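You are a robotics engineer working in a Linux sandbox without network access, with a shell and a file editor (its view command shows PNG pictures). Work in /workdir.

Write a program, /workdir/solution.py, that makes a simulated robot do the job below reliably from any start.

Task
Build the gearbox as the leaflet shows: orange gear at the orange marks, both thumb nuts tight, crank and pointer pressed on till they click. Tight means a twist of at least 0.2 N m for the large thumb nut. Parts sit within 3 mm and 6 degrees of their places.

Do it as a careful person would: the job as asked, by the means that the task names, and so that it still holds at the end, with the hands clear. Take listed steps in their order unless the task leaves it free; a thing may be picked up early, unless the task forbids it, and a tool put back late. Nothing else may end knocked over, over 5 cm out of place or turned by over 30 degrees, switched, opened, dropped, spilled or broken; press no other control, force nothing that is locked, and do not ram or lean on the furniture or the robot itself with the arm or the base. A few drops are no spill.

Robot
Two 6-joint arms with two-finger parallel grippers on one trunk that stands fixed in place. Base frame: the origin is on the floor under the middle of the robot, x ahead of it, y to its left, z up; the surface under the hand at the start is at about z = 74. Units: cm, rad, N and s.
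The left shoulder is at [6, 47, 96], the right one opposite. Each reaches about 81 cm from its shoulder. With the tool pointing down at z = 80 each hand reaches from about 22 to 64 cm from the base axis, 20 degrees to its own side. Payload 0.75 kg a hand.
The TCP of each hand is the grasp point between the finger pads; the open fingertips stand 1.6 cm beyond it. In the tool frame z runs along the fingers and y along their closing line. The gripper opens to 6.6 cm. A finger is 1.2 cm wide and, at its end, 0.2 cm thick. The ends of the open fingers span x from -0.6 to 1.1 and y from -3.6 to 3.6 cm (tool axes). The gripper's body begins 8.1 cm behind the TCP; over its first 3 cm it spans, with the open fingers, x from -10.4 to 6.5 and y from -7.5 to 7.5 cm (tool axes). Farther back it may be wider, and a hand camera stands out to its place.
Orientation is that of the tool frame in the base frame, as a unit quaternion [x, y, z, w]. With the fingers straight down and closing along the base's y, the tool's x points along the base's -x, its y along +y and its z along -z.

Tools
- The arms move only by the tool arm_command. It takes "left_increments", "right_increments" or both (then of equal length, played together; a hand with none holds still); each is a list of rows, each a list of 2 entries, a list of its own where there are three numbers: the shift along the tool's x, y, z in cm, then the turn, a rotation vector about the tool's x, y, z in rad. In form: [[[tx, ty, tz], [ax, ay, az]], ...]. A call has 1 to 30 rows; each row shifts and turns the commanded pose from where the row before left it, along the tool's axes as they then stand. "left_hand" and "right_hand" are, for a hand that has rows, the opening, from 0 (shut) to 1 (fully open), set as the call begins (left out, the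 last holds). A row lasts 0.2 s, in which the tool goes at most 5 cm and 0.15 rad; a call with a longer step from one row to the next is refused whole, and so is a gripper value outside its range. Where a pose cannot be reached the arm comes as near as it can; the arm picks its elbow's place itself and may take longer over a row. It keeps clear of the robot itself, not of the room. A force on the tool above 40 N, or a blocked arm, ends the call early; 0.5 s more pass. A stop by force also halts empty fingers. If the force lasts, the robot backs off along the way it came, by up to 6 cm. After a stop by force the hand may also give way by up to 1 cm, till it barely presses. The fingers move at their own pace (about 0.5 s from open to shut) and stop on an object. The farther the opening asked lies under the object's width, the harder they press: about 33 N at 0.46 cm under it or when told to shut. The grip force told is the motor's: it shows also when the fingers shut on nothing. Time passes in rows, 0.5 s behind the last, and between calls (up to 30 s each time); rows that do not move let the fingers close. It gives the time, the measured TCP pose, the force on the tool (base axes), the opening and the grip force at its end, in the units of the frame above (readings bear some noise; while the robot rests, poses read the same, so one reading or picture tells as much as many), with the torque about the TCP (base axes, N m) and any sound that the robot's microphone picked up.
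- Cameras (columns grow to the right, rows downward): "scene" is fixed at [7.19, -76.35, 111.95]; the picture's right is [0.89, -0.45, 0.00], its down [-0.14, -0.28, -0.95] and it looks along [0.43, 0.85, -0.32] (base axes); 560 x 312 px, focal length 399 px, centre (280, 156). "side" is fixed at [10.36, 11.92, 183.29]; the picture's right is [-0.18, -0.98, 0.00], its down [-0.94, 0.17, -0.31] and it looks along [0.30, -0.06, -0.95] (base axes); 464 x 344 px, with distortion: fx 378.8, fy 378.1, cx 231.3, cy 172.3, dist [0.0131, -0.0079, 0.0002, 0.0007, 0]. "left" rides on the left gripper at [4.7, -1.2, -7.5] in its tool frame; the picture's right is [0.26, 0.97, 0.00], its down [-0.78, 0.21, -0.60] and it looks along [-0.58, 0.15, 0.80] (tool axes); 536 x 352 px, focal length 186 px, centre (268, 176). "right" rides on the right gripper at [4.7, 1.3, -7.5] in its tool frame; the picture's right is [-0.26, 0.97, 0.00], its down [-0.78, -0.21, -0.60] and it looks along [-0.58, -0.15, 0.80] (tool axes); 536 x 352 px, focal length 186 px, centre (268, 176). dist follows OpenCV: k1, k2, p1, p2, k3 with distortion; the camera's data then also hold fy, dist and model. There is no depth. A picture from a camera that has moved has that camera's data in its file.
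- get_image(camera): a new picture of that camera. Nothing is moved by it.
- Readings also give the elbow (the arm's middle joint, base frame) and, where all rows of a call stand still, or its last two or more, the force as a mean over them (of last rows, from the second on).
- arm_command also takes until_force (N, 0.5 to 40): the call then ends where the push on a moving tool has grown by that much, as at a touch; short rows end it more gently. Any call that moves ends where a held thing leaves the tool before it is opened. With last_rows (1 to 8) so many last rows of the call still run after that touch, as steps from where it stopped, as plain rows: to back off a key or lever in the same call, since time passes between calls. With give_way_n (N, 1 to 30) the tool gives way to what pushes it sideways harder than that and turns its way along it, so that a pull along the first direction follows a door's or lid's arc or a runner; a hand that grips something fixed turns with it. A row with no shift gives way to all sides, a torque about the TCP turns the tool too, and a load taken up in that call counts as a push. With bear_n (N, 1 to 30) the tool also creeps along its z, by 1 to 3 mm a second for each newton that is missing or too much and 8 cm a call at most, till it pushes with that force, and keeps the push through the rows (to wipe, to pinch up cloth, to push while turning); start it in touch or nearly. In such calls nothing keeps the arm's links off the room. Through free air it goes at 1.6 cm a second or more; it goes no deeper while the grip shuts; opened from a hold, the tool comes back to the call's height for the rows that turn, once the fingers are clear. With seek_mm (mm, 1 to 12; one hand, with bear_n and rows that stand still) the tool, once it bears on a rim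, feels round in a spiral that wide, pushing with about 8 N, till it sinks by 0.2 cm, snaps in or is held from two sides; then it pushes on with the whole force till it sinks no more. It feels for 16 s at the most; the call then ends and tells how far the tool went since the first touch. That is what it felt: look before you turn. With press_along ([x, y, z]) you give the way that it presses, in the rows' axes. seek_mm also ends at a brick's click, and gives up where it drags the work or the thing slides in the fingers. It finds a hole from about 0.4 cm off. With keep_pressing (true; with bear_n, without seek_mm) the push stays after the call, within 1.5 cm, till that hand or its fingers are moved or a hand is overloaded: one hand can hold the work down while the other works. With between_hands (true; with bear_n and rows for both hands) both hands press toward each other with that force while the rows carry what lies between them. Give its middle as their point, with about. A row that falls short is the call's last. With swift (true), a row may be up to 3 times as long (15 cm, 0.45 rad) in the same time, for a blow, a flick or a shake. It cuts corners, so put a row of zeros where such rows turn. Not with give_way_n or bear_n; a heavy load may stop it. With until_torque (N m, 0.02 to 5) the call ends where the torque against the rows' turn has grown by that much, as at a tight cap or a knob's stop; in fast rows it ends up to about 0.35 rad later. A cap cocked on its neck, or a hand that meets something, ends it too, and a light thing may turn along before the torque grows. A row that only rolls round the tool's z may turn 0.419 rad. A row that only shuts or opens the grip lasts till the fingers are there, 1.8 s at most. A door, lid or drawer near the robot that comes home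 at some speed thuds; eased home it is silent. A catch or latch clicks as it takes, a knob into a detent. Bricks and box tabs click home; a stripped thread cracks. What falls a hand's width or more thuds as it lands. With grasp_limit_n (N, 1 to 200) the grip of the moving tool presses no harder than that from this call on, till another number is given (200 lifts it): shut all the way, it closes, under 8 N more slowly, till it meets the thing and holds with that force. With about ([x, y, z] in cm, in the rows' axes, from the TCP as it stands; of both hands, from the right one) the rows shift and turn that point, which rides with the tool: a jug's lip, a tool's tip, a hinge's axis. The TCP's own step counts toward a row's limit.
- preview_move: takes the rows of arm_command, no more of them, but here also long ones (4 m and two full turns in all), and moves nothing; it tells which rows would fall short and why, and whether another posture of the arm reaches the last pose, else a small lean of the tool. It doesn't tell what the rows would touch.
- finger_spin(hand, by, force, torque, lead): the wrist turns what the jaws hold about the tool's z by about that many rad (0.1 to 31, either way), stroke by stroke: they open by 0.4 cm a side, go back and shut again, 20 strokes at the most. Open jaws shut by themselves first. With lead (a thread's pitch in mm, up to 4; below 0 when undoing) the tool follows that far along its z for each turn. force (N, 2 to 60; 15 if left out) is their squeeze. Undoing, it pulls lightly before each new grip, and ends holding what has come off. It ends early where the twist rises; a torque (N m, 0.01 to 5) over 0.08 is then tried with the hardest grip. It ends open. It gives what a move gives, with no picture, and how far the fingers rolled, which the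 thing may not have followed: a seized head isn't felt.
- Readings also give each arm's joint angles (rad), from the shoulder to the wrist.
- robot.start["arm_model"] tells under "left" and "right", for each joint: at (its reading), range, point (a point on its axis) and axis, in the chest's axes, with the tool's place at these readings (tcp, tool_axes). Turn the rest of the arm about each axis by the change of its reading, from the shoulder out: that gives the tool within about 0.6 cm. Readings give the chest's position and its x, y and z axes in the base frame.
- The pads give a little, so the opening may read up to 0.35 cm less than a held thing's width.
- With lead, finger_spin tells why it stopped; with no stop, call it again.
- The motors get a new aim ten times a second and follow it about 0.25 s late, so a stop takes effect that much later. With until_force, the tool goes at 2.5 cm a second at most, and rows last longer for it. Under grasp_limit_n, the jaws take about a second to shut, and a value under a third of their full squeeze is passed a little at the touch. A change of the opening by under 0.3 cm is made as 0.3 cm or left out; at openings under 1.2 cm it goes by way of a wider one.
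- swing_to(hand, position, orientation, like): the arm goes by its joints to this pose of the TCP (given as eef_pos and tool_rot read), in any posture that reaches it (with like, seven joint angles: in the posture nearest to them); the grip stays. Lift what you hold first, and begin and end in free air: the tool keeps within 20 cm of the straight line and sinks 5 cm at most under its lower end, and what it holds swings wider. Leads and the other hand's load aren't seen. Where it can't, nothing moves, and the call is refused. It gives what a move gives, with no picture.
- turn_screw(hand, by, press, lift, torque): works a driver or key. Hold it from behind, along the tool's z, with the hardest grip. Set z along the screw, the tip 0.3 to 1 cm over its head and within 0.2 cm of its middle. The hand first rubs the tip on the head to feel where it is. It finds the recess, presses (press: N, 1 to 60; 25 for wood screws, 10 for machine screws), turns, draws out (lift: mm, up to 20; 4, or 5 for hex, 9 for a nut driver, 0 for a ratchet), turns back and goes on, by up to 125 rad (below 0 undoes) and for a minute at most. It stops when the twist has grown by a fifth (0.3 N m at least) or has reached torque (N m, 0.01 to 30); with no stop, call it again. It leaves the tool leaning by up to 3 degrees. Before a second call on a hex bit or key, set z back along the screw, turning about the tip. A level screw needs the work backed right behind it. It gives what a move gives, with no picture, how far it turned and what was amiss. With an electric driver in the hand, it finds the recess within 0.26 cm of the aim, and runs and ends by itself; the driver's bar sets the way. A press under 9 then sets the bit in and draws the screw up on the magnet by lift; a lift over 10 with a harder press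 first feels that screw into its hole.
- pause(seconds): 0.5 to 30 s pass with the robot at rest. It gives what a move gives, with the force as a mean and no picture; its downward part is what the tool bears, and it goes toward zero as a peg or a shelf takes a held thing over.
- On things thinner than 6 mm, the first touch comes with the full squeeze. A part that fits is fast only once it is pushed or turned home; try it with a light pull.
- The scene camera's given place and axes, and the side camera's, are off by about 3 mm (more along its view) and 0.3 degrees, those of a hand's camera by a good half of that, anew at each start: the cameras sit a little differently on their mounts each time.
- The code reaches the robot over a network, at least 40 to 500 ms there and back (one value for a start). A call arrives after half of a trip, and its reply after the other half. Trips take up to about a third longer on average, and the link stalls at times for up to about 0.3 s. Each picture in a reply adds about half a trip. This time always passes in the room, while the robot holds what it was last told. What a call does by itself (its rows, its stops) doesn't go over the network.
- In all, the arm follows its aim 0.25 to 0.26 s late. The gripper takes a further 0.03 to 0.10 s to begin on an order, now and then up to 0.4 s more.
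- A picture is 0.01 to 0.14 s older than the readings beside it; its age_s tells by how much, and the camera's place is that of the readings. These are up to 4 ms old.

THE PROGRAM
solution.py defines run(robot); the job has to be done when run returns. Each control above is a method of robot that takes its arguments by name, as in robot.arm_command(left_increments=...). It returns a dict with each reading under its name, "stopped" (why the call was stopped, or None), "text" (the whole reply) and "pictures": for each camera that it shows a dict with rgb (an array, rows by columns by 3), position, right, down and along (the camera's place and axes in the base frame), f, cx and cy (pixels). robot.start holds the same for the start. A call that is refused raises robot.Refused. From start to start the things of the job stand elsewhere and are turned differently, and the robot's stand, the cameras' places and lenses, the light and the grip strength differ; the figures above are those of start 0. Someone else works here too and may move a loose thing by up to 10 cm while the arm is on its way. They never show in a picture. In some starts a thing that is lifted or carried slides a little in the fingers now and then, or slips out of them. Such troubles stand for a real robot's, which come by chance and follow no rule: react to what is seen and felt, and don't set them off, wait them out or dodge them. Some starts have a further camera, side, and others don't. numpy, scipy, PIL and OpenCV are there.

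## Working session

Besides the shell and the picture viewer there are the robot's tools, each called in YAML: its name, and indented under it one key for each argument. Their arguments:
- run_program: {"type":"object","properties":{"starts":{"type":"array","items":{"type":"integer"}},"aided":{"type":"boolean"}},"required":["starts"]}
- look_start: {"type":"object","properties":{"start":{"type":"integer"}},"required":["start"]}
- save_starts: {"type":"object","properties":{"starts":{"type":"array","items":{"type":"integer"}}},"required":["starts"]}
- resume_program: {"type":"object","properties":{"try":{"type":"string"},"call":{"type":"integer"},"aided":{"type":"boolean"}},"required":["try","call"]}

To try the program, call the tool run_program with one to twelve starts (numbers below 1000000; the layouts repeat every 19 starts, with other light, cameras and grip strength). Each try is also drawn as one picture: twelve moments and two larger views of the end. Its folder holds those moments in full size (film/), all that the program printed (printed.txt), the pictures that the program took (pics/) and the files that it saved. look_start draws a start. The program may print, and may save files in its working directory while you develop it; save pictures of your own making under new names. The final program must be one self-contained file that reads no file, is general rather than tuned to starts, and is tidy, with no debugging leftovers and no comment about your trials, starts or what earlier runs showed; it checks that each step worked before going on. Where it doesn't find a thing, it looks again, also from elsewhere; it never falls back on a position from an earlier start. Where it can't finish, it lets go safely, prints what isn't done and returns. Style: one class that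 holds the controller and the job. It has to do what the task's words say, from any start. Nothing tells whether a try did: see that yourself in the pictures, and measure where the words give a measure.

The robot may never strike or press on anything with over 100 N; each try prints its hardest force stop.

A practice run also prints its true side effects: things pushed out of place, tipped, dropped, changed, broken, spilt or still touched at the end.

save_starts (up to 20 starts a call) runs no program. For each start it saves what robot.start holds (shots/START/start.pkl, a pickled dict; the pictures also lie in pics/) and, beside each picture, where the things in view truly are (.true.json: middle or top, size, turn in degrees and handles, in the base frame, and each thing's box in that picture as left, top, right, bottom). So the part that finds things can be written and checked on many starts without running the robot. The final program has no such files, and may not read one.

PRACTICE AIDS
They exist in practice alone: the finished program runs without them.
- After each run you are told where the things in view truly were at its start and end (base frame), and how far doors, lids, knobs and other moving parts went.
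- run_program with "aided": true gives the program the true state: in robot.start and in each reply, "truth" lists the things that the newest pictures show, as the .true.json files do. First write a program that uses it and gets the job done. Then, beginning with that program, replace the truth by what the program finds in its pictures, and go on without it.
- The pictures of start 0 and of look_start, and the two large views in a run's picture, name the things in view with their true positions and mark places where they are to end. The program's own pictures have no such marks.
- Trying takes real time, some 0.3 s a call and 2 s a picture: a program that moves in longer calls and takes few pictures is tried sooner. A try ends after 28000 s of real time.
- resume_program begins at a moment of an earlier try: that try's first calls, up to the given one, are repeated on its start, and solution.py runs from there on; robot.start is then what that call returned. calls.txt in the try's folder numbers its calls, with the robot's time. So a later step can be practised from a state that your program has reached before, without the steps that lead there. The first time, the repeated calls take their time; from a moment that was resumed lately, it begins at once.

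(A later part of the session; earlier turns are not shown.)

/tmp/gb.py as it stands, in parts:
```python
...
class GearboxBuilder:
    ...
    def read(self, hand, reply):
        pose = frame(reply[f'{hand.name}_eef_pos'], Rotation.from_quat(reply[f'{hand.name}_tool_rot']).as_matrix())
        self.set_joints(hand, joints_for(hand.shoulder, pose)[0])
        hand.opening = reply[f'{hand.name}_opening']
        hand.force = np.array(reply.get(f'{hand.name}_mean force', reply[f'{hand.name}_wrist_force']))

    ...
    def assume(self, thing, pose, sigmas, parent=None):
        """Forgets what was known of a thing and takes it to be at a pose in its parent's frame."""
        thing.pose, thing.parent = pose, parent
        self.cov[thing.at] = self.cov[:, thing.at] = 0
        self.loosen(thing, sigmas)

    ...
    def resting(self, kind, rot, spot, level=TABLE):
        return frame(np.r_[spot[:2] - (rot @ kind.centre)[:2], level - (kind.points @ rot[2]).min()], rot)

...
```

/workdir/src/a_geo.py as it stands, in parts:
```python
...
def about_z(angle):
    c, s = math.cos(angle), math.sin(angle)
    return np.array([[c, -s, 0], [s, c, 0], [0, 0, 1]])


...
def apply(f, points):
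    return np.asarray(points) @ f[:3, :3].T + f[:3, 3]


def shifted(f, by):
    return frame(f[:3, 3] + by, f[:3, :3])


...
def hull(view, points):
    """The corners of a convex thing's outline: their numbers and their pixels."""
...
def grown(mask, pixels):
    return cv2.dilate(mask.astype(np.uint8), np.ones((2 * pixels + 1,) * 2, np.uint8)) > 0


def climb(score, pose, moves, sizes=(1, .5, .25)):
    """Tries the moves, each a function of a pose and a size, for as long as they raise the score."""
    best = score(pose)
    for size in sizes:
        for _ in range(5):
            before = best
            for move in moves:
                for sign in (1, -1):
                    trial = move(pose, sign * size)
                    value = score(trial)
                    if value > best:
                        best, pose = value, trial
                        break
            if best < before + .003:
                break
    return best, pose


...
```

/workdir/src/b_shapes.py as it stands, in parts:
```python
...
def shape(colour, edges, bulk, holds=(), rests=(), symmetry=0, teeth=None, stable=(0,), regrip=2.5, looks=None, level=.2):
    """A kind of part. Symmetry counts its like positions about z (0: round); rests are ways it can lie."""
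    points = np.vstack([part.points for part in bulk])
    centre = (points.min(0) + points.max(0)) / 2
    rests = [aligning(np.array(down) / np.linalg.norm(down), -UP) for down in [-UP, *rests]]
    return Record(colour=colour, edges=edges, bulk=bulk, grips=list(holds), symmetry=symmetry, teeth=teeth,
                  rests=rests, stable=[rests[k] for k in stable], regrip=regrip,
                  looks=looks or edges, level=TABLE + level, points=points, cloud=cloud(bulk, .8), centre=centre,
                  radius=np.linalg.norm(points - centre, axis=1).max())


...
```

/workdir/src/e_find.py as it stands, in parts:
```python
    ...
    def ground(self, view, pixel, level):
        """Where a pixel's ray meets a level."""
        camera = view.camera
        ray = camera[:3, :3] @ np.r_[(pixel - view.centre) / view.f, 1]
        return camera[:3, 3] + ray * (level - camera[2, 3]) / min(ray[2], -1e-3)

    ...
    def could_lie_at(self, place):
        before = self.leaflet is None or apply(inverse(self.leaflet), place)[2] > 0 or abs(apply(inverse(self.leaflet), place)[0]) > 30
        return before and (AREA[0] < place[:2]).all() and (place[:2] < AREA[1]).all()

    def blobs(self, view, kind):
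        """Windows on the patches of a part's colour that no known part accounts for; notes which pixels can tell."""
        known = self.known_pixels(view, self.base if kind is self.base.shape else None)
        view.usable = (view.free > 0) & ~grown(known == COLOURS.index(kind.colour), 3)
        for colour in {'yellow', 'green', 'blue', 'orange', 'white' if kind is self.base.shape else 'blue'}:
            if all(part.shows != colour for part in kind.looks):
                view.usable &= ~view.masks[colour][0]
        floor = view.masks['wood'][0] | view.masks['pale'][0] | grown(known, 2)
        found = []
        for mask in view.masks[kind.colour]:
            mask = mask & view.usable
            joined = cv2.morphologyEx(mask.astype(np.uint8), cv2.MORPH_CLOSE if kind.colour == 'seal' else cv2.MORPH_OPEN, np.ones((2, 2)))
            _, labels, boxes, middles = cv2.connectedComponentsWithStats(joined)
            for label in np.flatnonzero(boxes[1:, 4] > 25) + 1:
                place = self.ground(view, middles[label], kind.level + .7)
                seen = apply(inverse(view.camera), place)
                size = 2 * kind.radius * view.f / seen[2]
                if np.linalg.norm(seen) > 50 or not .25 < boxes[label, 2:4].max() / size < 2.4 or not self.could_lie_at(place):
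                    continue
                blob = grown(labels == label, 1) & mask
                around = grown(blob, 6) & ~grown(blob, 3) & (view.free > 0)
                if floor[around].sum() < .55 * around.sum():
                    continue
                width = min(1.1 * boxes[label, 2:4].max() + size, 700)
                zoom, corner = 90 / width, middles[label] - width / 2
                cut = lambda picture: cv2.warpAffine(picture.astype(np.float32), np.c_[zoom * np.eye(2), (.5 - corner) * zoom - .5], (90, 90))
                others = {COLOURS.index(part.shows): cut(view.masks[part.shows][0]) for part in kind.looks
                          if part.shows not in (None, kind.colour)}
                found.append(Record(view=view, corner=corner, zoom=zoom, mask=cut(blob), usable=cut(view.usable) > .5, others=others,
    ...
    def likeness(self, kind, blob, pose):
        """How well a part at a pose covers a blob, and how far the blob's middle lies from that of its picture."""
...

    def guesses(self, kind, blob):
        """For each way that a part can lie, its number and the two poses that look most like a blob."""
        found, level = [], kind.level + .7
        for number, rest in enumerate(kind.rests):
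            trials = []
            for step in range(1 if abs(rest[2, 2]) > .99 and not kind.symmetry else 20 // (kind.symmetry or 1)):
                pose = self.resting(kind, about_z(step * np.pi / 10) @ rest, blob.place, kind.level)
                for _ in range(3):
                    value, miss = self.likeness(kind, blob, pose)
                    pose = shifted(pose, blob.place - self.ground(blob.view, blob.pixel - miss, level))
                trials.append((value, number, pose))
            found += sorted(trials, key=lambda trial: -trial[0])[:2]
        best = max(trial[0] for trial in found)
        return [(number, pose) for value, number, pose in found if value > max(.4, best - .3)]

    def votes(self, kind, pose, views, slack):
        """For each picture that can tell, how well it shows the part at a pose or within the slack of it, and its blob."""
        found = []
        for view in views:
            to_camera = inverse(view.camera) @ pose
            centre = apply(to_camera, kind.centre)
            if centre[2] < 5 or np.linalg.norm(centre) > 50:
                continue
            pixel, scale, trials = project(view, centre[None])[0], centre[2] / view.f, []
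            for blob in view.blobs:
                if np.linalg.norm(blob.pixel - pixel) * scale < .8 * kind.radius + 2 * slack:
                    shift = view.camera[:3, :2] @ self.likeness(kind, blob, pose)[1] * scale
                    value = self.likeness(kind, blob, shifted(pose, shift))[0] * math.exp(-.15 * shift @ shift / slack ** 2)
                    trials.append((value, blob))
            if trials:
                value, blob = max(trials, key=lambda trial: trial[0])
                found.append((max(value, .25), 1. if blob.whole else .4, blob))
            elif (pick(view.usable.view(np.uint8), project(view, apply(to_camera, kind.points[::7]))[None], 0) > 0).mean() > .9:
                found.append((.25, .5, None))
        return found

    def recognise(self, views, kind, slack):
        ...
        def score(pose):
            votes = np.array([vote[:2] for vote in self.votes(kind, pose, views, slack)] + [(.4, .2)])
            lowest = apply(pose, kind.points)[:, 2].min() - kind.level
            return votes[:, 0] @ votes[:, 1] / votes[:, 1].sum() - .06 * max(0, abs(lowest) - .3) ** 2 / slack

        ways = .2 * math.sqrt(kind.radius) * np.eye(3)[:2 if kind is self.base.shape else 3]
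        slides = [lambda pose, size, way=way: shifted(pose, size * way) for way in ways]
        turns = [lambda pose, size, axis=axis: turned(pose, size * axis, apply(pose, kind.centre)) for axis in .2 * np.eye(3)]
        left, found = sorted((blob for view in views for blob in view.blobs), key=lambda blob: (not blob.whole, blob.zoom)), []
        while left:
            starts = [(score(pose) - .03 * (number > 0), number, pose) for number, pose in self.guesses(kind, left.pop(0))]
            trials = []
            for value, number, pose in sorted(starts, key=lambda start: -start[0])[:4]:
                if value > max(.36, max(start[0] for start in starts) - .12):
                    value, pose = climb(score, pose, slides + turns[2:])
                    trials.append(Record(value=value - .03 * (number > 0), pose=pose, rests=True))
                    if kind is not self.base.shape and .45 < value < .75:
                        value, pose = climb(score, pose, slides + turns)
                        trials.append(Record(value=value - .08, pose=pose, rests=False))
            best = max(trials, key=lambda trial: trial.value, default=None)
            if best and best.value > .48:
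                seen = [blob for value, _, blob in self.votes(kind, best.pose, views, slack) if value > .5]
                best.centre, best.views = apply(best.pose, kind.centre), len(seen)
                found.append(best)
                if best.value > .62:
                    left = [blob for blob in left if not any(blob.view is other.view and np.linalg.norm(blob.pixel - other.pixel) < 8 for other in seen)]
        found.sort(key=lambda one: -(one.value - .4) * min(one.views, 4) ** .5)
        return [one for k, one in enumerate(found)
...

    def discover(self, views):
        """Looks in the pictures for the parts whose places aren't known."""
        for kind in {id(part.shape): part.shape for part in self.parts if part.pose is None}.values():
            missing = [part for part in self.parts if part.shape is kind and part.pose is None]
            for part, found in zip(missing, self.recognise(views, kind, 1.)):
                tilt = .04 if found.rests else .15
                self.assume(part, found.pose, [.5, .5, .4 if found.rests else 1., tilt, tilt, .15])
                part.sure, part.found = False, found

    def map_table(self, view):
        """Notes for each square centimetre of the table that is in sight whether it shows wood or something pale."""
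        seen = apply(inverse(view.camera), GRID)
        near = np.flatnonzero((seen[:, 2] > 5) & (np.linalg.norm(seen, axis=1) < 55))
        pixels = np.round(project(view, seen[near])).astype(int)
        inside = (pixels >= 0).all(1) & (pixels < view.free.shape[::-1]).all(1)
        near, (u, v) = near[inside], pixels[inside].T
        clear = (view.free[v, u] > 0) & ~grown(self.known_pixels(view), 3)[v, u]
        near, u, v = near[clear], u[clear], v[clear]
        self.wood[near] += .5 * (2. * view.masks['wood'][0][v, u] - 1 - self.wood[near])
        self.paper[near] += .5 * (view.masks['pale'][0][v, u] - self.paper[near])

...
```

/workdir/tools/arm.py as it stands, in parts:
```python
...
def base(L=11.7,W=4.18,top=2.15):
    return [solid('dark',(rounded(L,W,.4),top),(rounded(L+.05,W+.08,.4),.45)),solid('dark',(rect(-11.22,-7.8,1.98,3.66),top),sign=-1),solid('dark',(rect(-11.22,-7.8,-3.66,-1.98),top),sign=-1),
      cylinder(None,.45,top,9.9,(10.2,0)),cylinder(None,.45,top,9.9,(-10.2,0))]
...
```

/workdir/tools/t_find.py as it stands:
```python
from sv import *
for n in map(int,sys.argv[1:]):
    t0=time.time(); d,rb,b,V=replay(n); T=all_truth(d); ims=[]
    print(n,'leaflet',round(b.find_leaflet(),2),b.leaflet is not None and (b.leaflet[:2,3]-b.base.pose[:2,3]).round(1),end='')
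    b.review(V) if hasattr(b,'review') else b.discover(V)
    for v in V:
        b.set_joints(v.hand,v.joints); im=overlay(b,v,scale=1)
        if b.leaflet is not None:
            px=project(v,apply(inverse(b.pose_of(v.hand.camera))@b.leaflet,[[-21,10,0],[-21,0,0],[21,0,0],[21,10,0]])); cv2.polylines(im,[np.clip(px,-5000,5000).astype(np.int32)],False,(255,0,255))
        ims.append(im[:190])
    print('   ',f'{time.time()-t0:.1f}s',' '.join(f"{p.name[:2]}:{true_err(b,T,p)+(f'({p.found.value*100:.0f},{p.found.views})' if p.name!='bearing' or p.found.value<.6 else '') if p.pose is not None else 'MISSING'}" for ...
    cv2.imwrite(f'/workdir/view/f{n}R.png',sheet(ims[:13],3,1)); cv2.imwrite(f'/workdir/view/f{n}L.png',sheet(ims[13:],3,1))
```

View /workdir/view/b.png

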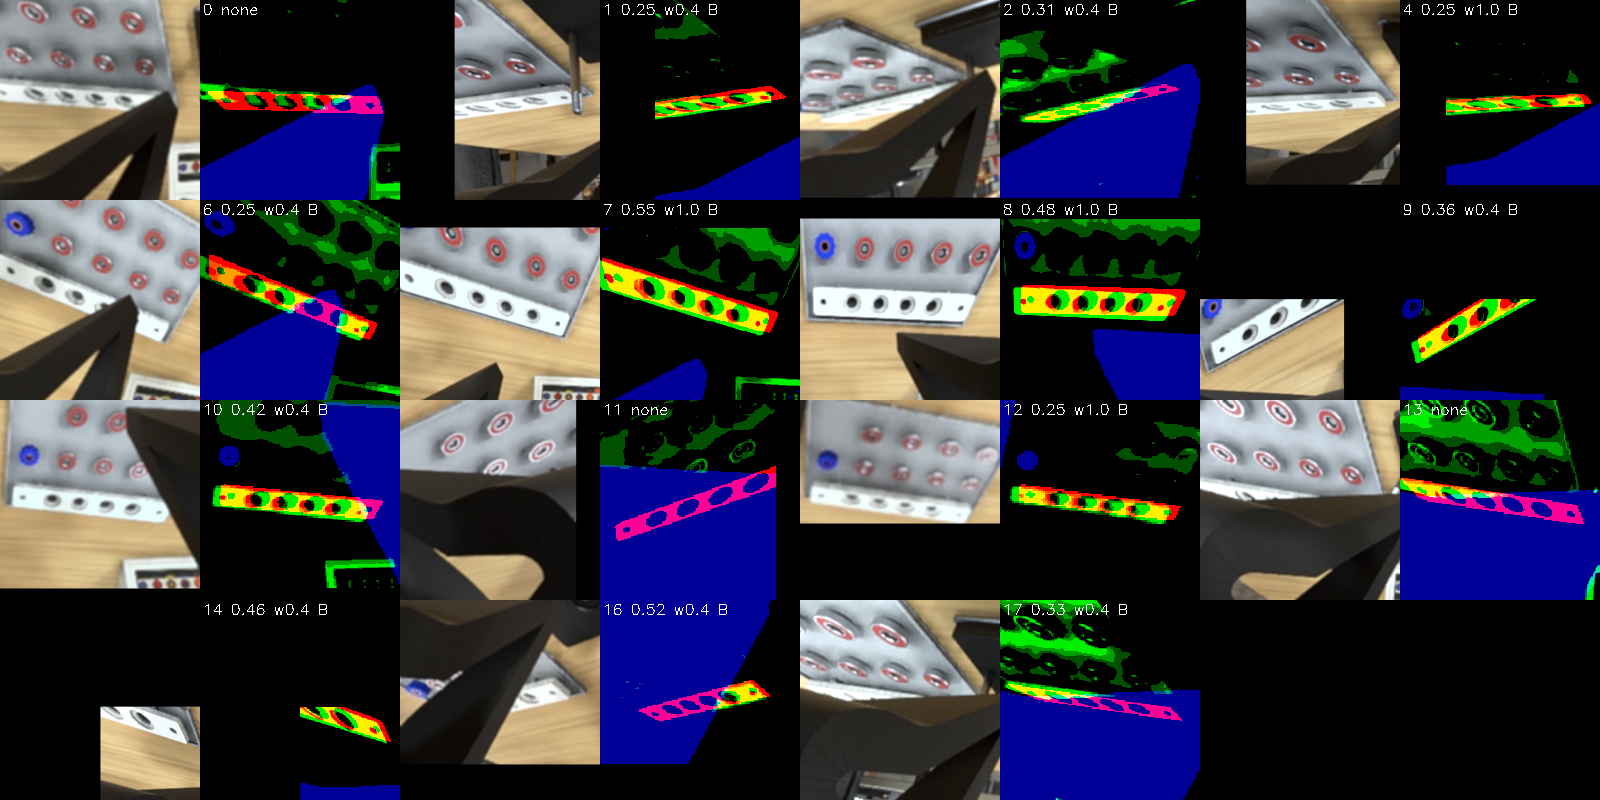

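View /workdir/view/a.png

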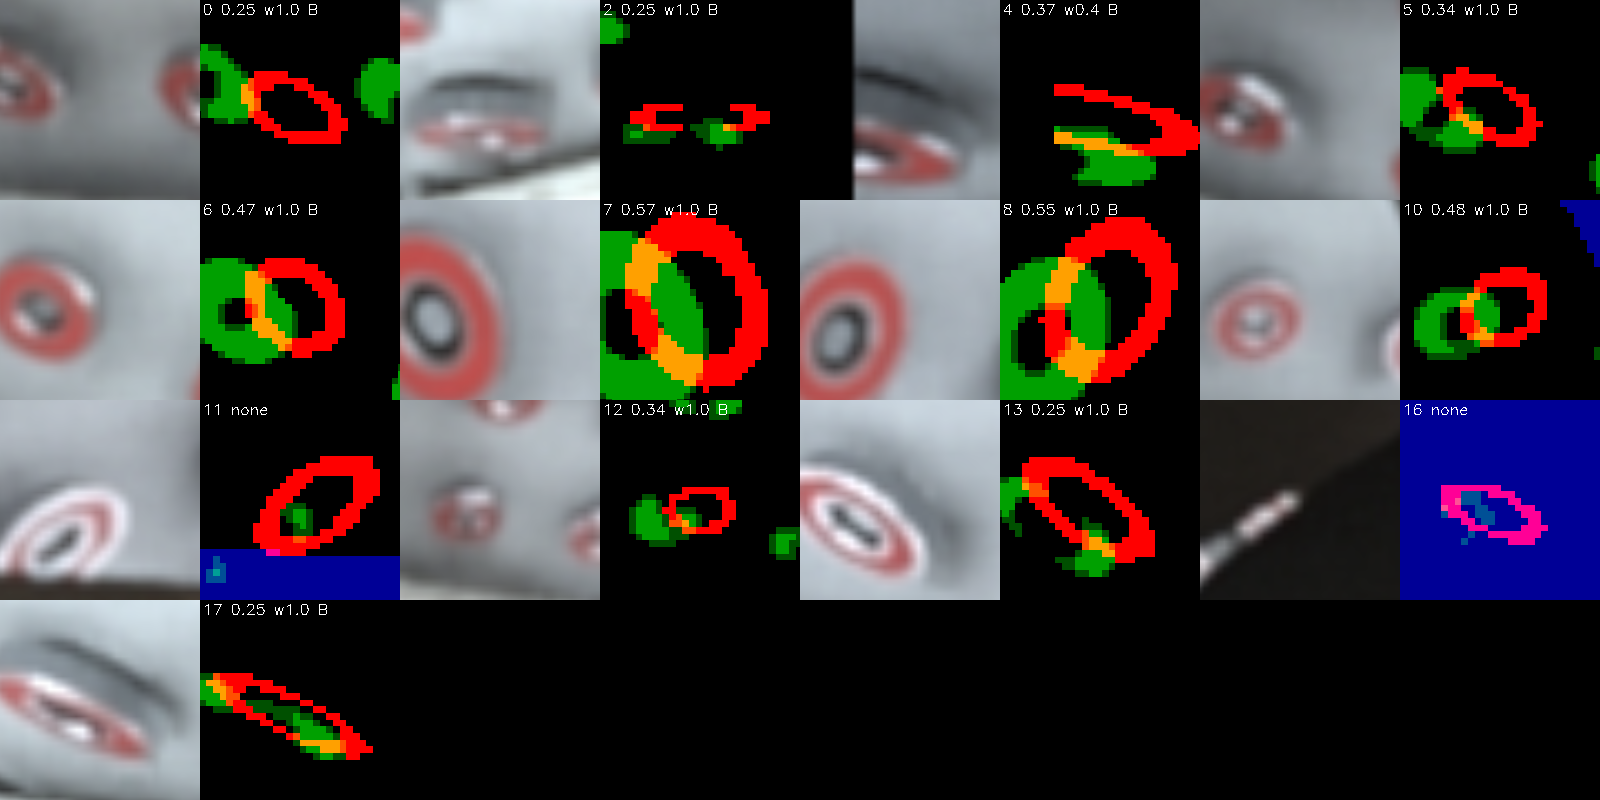

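```bash
cd /workdir && python - <<'EOF'
p='src/e_find.py'; s=open(p).read()
s=s.replace('''                if np.linalg.norm(seen) > 50 or not .25 < boxes[label, 2:4].max() / size < 2.4 or not self.could_lie_at(place):
                    continue
                blob = grown(labels == label, 1) & mask
''','''                if not (self.in_range(view, place) and .25 < boxes[label, 2:4].max() / size < 2.4 and self.could_lie_at(place)):
                    continue
                blob = filled(grown(labels == label, 1) & mask, kind.colour == 'seal') & view.usable
''')
s=s.replace('''    def blobs(self''','''    def in_range(self, view, place):
        """Whether a place is seen near and steeply enough to tell things apart."""
        ray = view.camera[:3, 3] - place
        return np.linalg.norm(ray) < min(46, 1.75 * ray[2])

    def blobs(self''')
s=s.replace('''            if centre[2] < 5 or np.linalg.norm(centre) > 50:
                continue
            pixel, scale''','''            if centre[2] < 5:
                continue
            pixel, scale''')
old=s[s.index('    def guesses(self'):s.index('    def votes(self')]
new='''    def guesses(self, kind, blob):
        """For each way that a part can lie, the two poses that look most like a blob."""
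        found, steps = [], 48 if kind.radius > 8 else 20
        for number, rest in enumerate(kind.rests):
            trials = []
            for step in range(1 if abs(rest[2, 2]) > .99 and not kind.symmetry else steps // (kind.symmetry or 1)):
                pose = self.resting(kind, about_z(2 * np.pi * step / steps) @ rest, blob.place, kind.level)
                for _ in range(3):
                    value, miss = self.likeness(kind, blob, pose)
                    pose = shifted(pose, blob.place - self.ground(blob.view, blob.pixel - miss, kind.level + .7))
                    if value < .1:
                        break
                trials.append(Record(value=value - .05 * (number > 0), pose=pose, centre=apply(pose, kind.centre),
                                     upright=number == 0, view=blob.view))
            found += sorted(trials, key=lambda trial: -trial.value)[:2]
        return sorted(found, key=lambda trial: -trial.value)

    def candidates(self, views, kind):
        """Where the pictures show something like a part of this kind that isn't known, the likeliest first."""
        found = [self.guesses(kind, blob)[0] for view in views for blob in self.blobs(view, kind)]
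        found, places = sorted((one for one in found if one.value > .45), key=lambda one: -one.value), []
        for one in found:
            near = [place for place in places if np.linalg.norm((place.centre - one.centre)[:2]) < max(2.6, kind.radius)]
            if not near:
                one.values = {}
                places.append(one)
            (near or [one])[0].values.setdefault(id(one.view), one.value - .45)
        return sorted(places, key=lambda place: -sum(list(place.values.values())[:3]))

'''
s=s.replace(old,new)
old=s[s.index('            starts = [(score(pose)'):s.index('            best = max(trials, key=lambda trial: trial.value, default=None)')]
new='''            starts = [(score(one.pose) - .03 * (not one.upright), one) for one in self.guesses(kind, left.pop(0)) if one.value > .35]
            trials = []
            for value, one in sorted(starts, key=lambda start: -start[0])[:4]:
                if value > max(.36, max(start[0] for start in starts) - .12):
                    value, pose = climb(score, one.pose, slides + turns[2:])
                    trials.append(Record(value=value - .03 * (not one.upright), pose=pose, rests=True))
                    if kind is not self.base.shape and .45 < value < .8:
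                        value, pose = climb(score, pose, slides + turns)
                        trials.append(Record(value=value - .07, pose=pose, rests=False))
'''
s=s.replace(old,new)
old=s[s.index('    def discover(self'):s.index('    def map_table(self')]
new='''    def discover(self, views):
        """Looks in the pictures for the parts whose places aren't known."""
        for kind in {id(part.shape): part.shape for part in self.parts if part.pose is None}.values():
            missing = [part for part in self.parts if part.shape is kind and part.pose is None]
            kind.places = self.candidates(views, kind)
            for part, found in zip(missing, kind.places):
                self.assume(part, found.pose, [.8, .8, .4, .04, .04, .15])
                part.sure, part.found = False, found

'''
s=s.replace(old,new)
open(p,'w').write(s)
p='src/a_geo.py'; s=open(p).read()
s=s.replace('''def climb(''','''def filled(mask, convex):
    """A patch without its holes, or its convex hull."""
    contours = cv2.findContours(mask.astype(np.uint8), cv2.RETR_EXTERNAL, cv2.CHAIN_APPROX_SIMPLE)[0]
    contours = [cv2.convexHull(np.vstack(contours))] if convex else contours
    return cv2.drawContours(np.zeros(mask.shape, np.uint8), contours, -1, 1, -1) > 0


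def climb(''')
open(p,'w').write(s)
p='src/b_shapes.py'; s=open(p).read()
s=s.replace("looks=looks or edges,","looks=looks or [part for part in edges if part.shows],")
open(p,'w').write(s)
p='tools/t_find.py'; s=open(p).read()
s=s.replace("""(f'({p.found.value*100:.0f},{p.found.views})' if p.name!='bearing' or p.found.value<.6 else '')""","""(f'({p.found.value*100:.0f},{len(p.found.values)})' if p.name!='bearing' or p.found.value<.7 else '')""")
s=s.replace("    cv2.imwrite(f'/workdir/view/f{n}R","""    print('      extra:',' '.join(f"{p.name[:2]}{k.centre[:2].round()}({k.value*100:.0f},{len(k.values)})" for p in [b.bearings[0],*b.gears,b.sleeves[0],b.bridge,b.nuts[0],b.pointer,b.crank] for k in p.shape.places[sum(q.shape is p.shape for q in b.parts):][:2]))
    cv2.imwrite(f'/workdir/view/f{n}R""")
open(p,'w').write(s)
EOF
(python tools/t_find.py 29 30 31 32 33 > /tmp/a.txt 2>&1 &  python tools/t_find.py 34 35 36 37 38 > /tmp/b.txt 2>&1; wait); cat /tmp/a.txt /tmp/b.txt
```

```text
29 leaflet 2.21 [18.5 -1. ]    11.9s be:0.5 be:0.7 be:0.7 be:0.9 be:0.9 be:1.0 be:0.6 be:1.4 or:0.5(88,4) bl:0.4(90,4) ye:0.5(92,3) gr:0.6(84,2) sl:0.9(88,4) sl:0.6(74,6) br:0.6(86,9) th:[ 50.2 -23.8  74.9]t0(93,6) th:[ 32.3 -10.1  74.9]t0(90,5) po:[54.8 63.5 75. ]t180(83,4) cr:[31.9 33.7 75.8]t28(75,4)
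      extra: be[54. 63.](68,4) be[34. 74.](80,1) or[29. 35.](69,4) or[41. 21.](49,1) sl[55. -1.](56,3) sl[52. 76.](58,1) br[51. 33.](54,2) br[ 41. -14.](47,1) po[ 43. -10.](67,2) po[49. -3.](67,2) cr[43. 23.](61,1)
30 leaflet 2.13 [19.5 -2. ]    13.1s be:2.5 be:1.4 be:1.2 be:1.7 be:2.0 be:2.1 be:3.4 be:3.5 or:0.6(84,3) bl:0.8(92,4) ye:0.3(90,3) gr:0.9(81,6) sl:1.6/t90(77,4) sl:26.3/t90(77,3) br:1.4(91,5) th:[ 54.4 -29.6  74.9]t0(92,4) th:[ 38.8 -17.1  74.9]t0(89,5) po:[68.1 16.3 75. ]t0(74,5) cr:[51.  26.6 76.1]t0(67,5)
      extra: be[ 49. -20.](83,4) be[ 46. -22.](92,2) or[54. 17.](52,1) or[50. 28.](50,1) sl[43.  6.](64,4) sl[59. 28.](62,3) br[47. 35.](72,3) br[ 47. -18.](48,1) th[ 52. -31.](85,1) po[ 55. -11.](65,2) po[ 50. -10.](73,1) cr[60. 15.](69,2) cr[53. 17.](67,1)
31 leaflet 2.16 [21. -1.]    10.6s be:1.1 be:1.4 be:1.5 be:1.5 be:1.4 be:1.5 be:1.4 be:1.1 or:0.3(79,1) bl:0.3(85,7) ye:0.3(87,3) gr:0.5(78,4) sl:0.4(78,3) sl:0.3(63,4) br:1.1(84,6) th:[ 54.7 -35.   74.9]t0(94,5) th:[ 40.  -42.9  74.9]t0(88,3) po:[32.9 38.2 75. ]t0(72,2) cr:[55.8 13.2 75.3]t95(68,2)
      extra: be[56. 14.](78,2) be[33. 38.](70,2) or[56. 12.](65,1) sl[57. 24.](65,4) sl[53. -7.](69,1) br[46. 31.](55,2) br[ 50. -22.](50,1) th[65. 11.](78,1) po[ 56. -20.](66,1) po[ 55. -25.](66,1) cr[35.  4.](62,3) cr[50. 14.](67,1)
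32 leaflet 1.88 [14.5 -2. ]    9.8s be:0.5 be:0.5 be:0.3 be:0.3 be:0.6 be:0.5 be:0.6 be:0.5 or:0.4(63,2) bl:0.5(81,2) ye:0.7(91,4) gr:2.0/t118(81,1) sl:0.7(64,1) sl:0.5(61,1) br:0.6(89,8) th:[ 42.4 -44.3  74.9]t0(92,3) th:[ 28.3 -30.6  74.9]t0(85,1) po:[52.6  3.5 75. ]t0(81,11) cr:[30.7  5.5 75.3]t95(54,2)
      extra: be[53.  4.](70,11) be[45.  6.](61,3) sl[47. 33.](51,1) sl[37. 35.](47,1) br[36. 20.](64,2) br[49. 18.](55,4) po[ 39. -24.](87,1) po[ 37. -38.](65,1)
33 leaflet 2.2 [18.  3.]    11.3s be:0.2 be:0.8 be:0.4 be:0.4 be:0.9 be:0.4 be:0.8 be:0.3 or:0.2(79,6) bl:0.2(91,6) ye:0.3(94,2) gr:2.1/t118(85,3) sl:0.2(79,5) sl:0.3(78,3) br:0.3(91,8) th:[ 45.5 -34.   74.9]t0(93,5) th:[ 27.  -32.6  74.9]t0(86,1) po:[67.6 45.3 75. ]t0(79,4) cr:[31.1 20.2 75.3]t95(75,3)
      extra: be[68. 45.](68,5) be[42. 14.](80,1) or[32. 20.](65,2) sl[38. 21.](66,5) sl[51. 32.](63,4) br[ 42. -32.](52,3) po[ 40. -15.](59,1)
34 leaflet 2.25 [19.5 -5. ]    12.7s be:0.6 be:0.4 be:0.2 be:1.3 be:0.3 be:0.4 be:0.4 be:0.4 or:1.1(87,3) bl:0.5(87,4) ye:1.0(93,4) gr:1.0(84,3) sl:0.6(78,4) sl:15.1/t90(64,6) br:0.4(89,6) th:[ 50.8 -32.7  74.9]t0(93,5) th:[ 55.4 -39.3  74.9]t0(88,4) po:[58.7 -5.8 75. ]t0(84,10) cr:[38.5 25.6 75.3]t95(68,5)
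      extra: be[58. -6.](63,10) be[53. 12.](86,2) or[39. 28.](50,1) sl[41. 42.](69,3) sl[41. 25.](55,2) br[48. 30.](48,1) po[ 42. -29.](67,2) po[ 43. -13.](65,2) cr[46. 14.](56,1) cr[41. 25.](49,1)
35 leaflet 2.24 [20. -1.]    9.4s be:0.9 be:0.9 be:1.0 be:0.8 be:0.9 be:0.9 be:0.9 be:1.2 or:0.5(87,2) bl:0.3(87,6) ye:0.5(91,4) gr:0.3(87,5) sl:0.7(83,6) sl:0.4(80,4) br:0.7(85,6) th:[ 51.7 -29.9  74.9]t0(92,6) th:[ 32.8 -27.8  74.9]t0(87,2) po:[55.3 61.  75. ]t180(76,3) cr:[27.1 26.1 75.8]t28(74,2)
      extra: be[55. 61.](69,3) be[50. 19.](57,1) or[26. 26.](64,2) sl[55. 38.](60,2) sl[43. -9.](60,1) br[48. 35.](65,3) po[ 45. -25.](65,1)
36 leaflet 2.2 [17.5 -2. ]    10.4s be:0.9 be:0.8 be:0.6 be:0.8 be:1.1 be:1.0 be:0.7 be:0.7 or:0.7(90,5) bl:0.3(91,5) ye:0.3(92,3) gr:0.3(83,4) sl:0.6(60,2) sl:1.2(61,3) br:0.5(91,8) th:[ 48.9 -33.8  74.9]t0(91,4) th:[ 37.7 -43.9  74.9]t0(84,3) po:[58.3 10.6 75. ]t0(84,12) cr:[31.6 27.5 75.3]t95(66,2)
      extra: be[58. 10.](70,13) be[54. 13.](63,4) or[38. 16.](64,1) sl[ 56. -12.](62,1) sl[ 53. -56.](55,1) br[53. 32.](67,3) br[ 45. -29.](54,1) po[ 44. -14.](59,1) cr[39. 17.](60,1)
37 leaflet 2.23 [18.  1.]    11.5s be:0.4 be:0.6 be:0.4 be:0.6 be:0.4 be:0.6 be:0.8 be:0.8 or:0.7(85,4) bl:0.4(83,1) ye:0.5(91,4) gr:2.3/t118(83,2) sl:0.6(84,4) sl:0.5(75,4) br:0.8(87,7) th:[ 48.9 -37.6  74.9]t0(93,2) th:[ 34.  -33.8  74.9]t0(83,3) po:[59.7  9.6 75. ]t0(86,11) cr:[34.6  7.7 75.3]t95(67,4)
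      extra: be[60. 10.](76,11) be[53. 10.](82,4) or[35.  7.](49,1) sl[51. 79.](69,1) sl[ 55. -34.](54,1) br[ 40. -26.](62,1) br[68. 11.](50,1) po[ 43. -22.](65,1) po[ 43. -17.](64,1) cr[50. 12.](70,1) cr[47. 11.](50,1)
38 leaflet 2.1 [16.  1.]    10.9s be:0.6 be:0.4 be:0.3 be:0.2 be:0.2 be:0.4 be:0.2 be:0.4 or:0.4(85,6) bl:0.3(81,2) ye:0.4(91,4) gr:1.5/t-55(85,5) sl:6.8/t90(75,6) sl:0.4(86,4) br:2.6(83,8) th:[ 44.1 -33.7  74.9]t0(91,5) th:[ 29.2 -28.2  74.9]t0(82,1) po:[54.7 56.7 75. ]t0(78,2) cr:[29.4 16.6 75.3]t95(63,3)
      extra: be[54. 57.](68,2) be[44. 15.](69,3) or[31. 15.](52,1) sl[50. 30.](63,2) sl[51. 71.](72,1) po[ 39. -18.](66,1) po[ 40. -14.](58,1)
```

```bash
cd /workdir && grep -h -m2 'left the tool' runs/01[0-3]*/log.txt | head -3; grep -h 'heard' runs/0*/log.txt | sed 's/.*heard/heard/' | sort | uniq -c | head; sed -n 1,400p src/e_find.py | sed -n '1,25p;118,175p'
```

```text
[210 282s]   !! arm_command stopped in row 6 (left hand): the held thing left the tool; the commanded pose is now the measured one {'stopped in row 6 (left hand)': 'the held thing left the tool; the commanded pose is now the measured one'} 
      1 heard': 'thud'}

    # ------------------------------------------------------------ finding

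    def ground(self, view, pixel, level):
        """Where a pixel's ray meets a level."""
        camera = view.camera
        ray = camera[:3, :3] @ np.r_[(pixel - view.centre) / view.f, 1]
        return camera[:3, 3] + ray * (level - camera[2, 3]) / min(ray[2], -1e-3)

    def known_pixels(self, view, without=None):
        """For each pixel the number of the colour that known parts should give it."""
        out = np.zeros(view.free.shape, np.uint8)
        for part in self.in_view(view, 70.):
            if without is None or without is not part and without is not part.parent:
                drawn = paint(view, part.shape.looks, inverse(view.camera) @ self.pose_of(part), out.shape)
                out[drawn > 0] = drawn[drawn > 0]
        return out

    def could_lie_at(self, place):
        before = self.leaflet is None or apply(inverse(self.leaflet), place)[2] > 0 or abs(apply(inverse(self.leaflet), place)[0]) > 30
        return before and (AREA[0] < place[:2]).all() and (place[:2] < AREA[1]).all()

    def in_range(self, view, place):
        """Whether a place is seen near and steeply enough to tell things apart."""
        ray = view.camera[:3, 3] - place
            if trials:
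                value, blob = max(trials, key=lambda trial: trial[0])
                found.append((max(value, .25), 1. if blob.whole else .4, blob))
            elif (pick(view.usable.view(np.uint8), project(view, apply(to_camera, kind.points[::7]))[None], 0) > 0).mean() > .9:
                found.append((.25, .5, None))
        return found

    def recognise(self, views, kind, slack):
        """The poses in which the pictures agree that a part of this kind lies that isn't known, the likeliest first."""
        for view in views:
            view.blobs = self.blobs(view, kind)

        def score(pose):
            votes = np.array([vote[:2] for vote in self.votes(kind, pose, views, slack)] + [(.4, .2)])
            lowest = apply(pose, kind.points)[:, 2].min() - kind.level
            return votes[:, 0] @ votes[:, 1] / votes[:, 1].sum() - .06 * max(0, abs(lowest) - .3) ** 2 / slack

        ways = .2 * math.sqrt(kind.radius) * np.eye(3)[:2 if kind is self.base.shape else 3]
        slides = [lambda pose, size, way=way: shifted(pose, size * way) for way in ways]
        turns = [lambda pose, size, axis=axis: turned(pose, size * axis, apply(pose, kind.centre)) for axis in .2 * np.eye(3)]
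        left, found = sorted((blob for view in views for blob in view.blobs), key=lambda blob: (not blob.whole, blob.zoom)), []
        while left:
            starts = [(score(one.pose) - .03 * (not one.upright), one) for one in self.guesses(kind, left.pop(0)) if one.value > .35]
            trials = []
            for value, one in sorted(starts, key=lambda start: -start[0])[:4]:
                if value > max(.36, max(start[0] for start in starts) - .12):
                    value, pose = climb(score, one.pose, slides + turns[2:])
                    trials.append(Record(value=value - .03 * (not one.upright), pose=pose, rests=True))
                    if kind is not self.base.shape and .45 < value < .8:
                        value, pose = climb(score, pose, slides + turns)
                        trials.append(Record(value=value - .07, pose=pose, rests=False))
            best = max(trials, key=lambda trial: trial.value, default=None)
            if best and best.value > .48:
                seen = [blob for value, _, blob in self.votes(kind, best.pose, views, slack) if value > .5]
                best.centre, best.views = apply(best.pose, kind.centre), len(seen)
                found.append(best)
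                if best.value > .62:
                    left = [blob for blob in left if not any(blob.view is other.view and np.linalg.norm(blob.pixel - other.pixel) < 8 for other in seen)]
        found.sort(key=lambda one: -(one.value - .4) * min(one.views, 4) ** .5)
        return [one for k, one in enumerate(found)
                if all(np.linalg.norm((one.centre - other.centre)[:2]) > max(2, .8 * kind.radius) for other in found[:k])]

    def sight(self, view, part, pose):
        """Takes a recognised pose as a rough measurement, and fits the outline from there."""
        ray = (pose - self.pose_of(view.hand.camera))[:3, 3]
        self.pin(part, view.hand.camera, pose, [.15, .15, 1., .1, .1, .05], aligning(UP, ray / np.linalg.norm(ray)))
        self.correct(view, [part], 5)

    def discover(self, views):
        """Looks in the pictures for the parts whose places aren't known."""
        for kind in {id(part.shape): part.shape for part in self.parts if part.pose is None}.values():
            missing = [part for part in self.parts if part.shape is kind and part.pose is None]
            kind.places = self.candidates(views, kind)
            for part, found in zip(missing, kind.places):
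                self.assume(part, found.pose, [.8, .8, .4, .04, .04, .15])
                part.sure, part.found = False, found

    def map_table(self, view):
```

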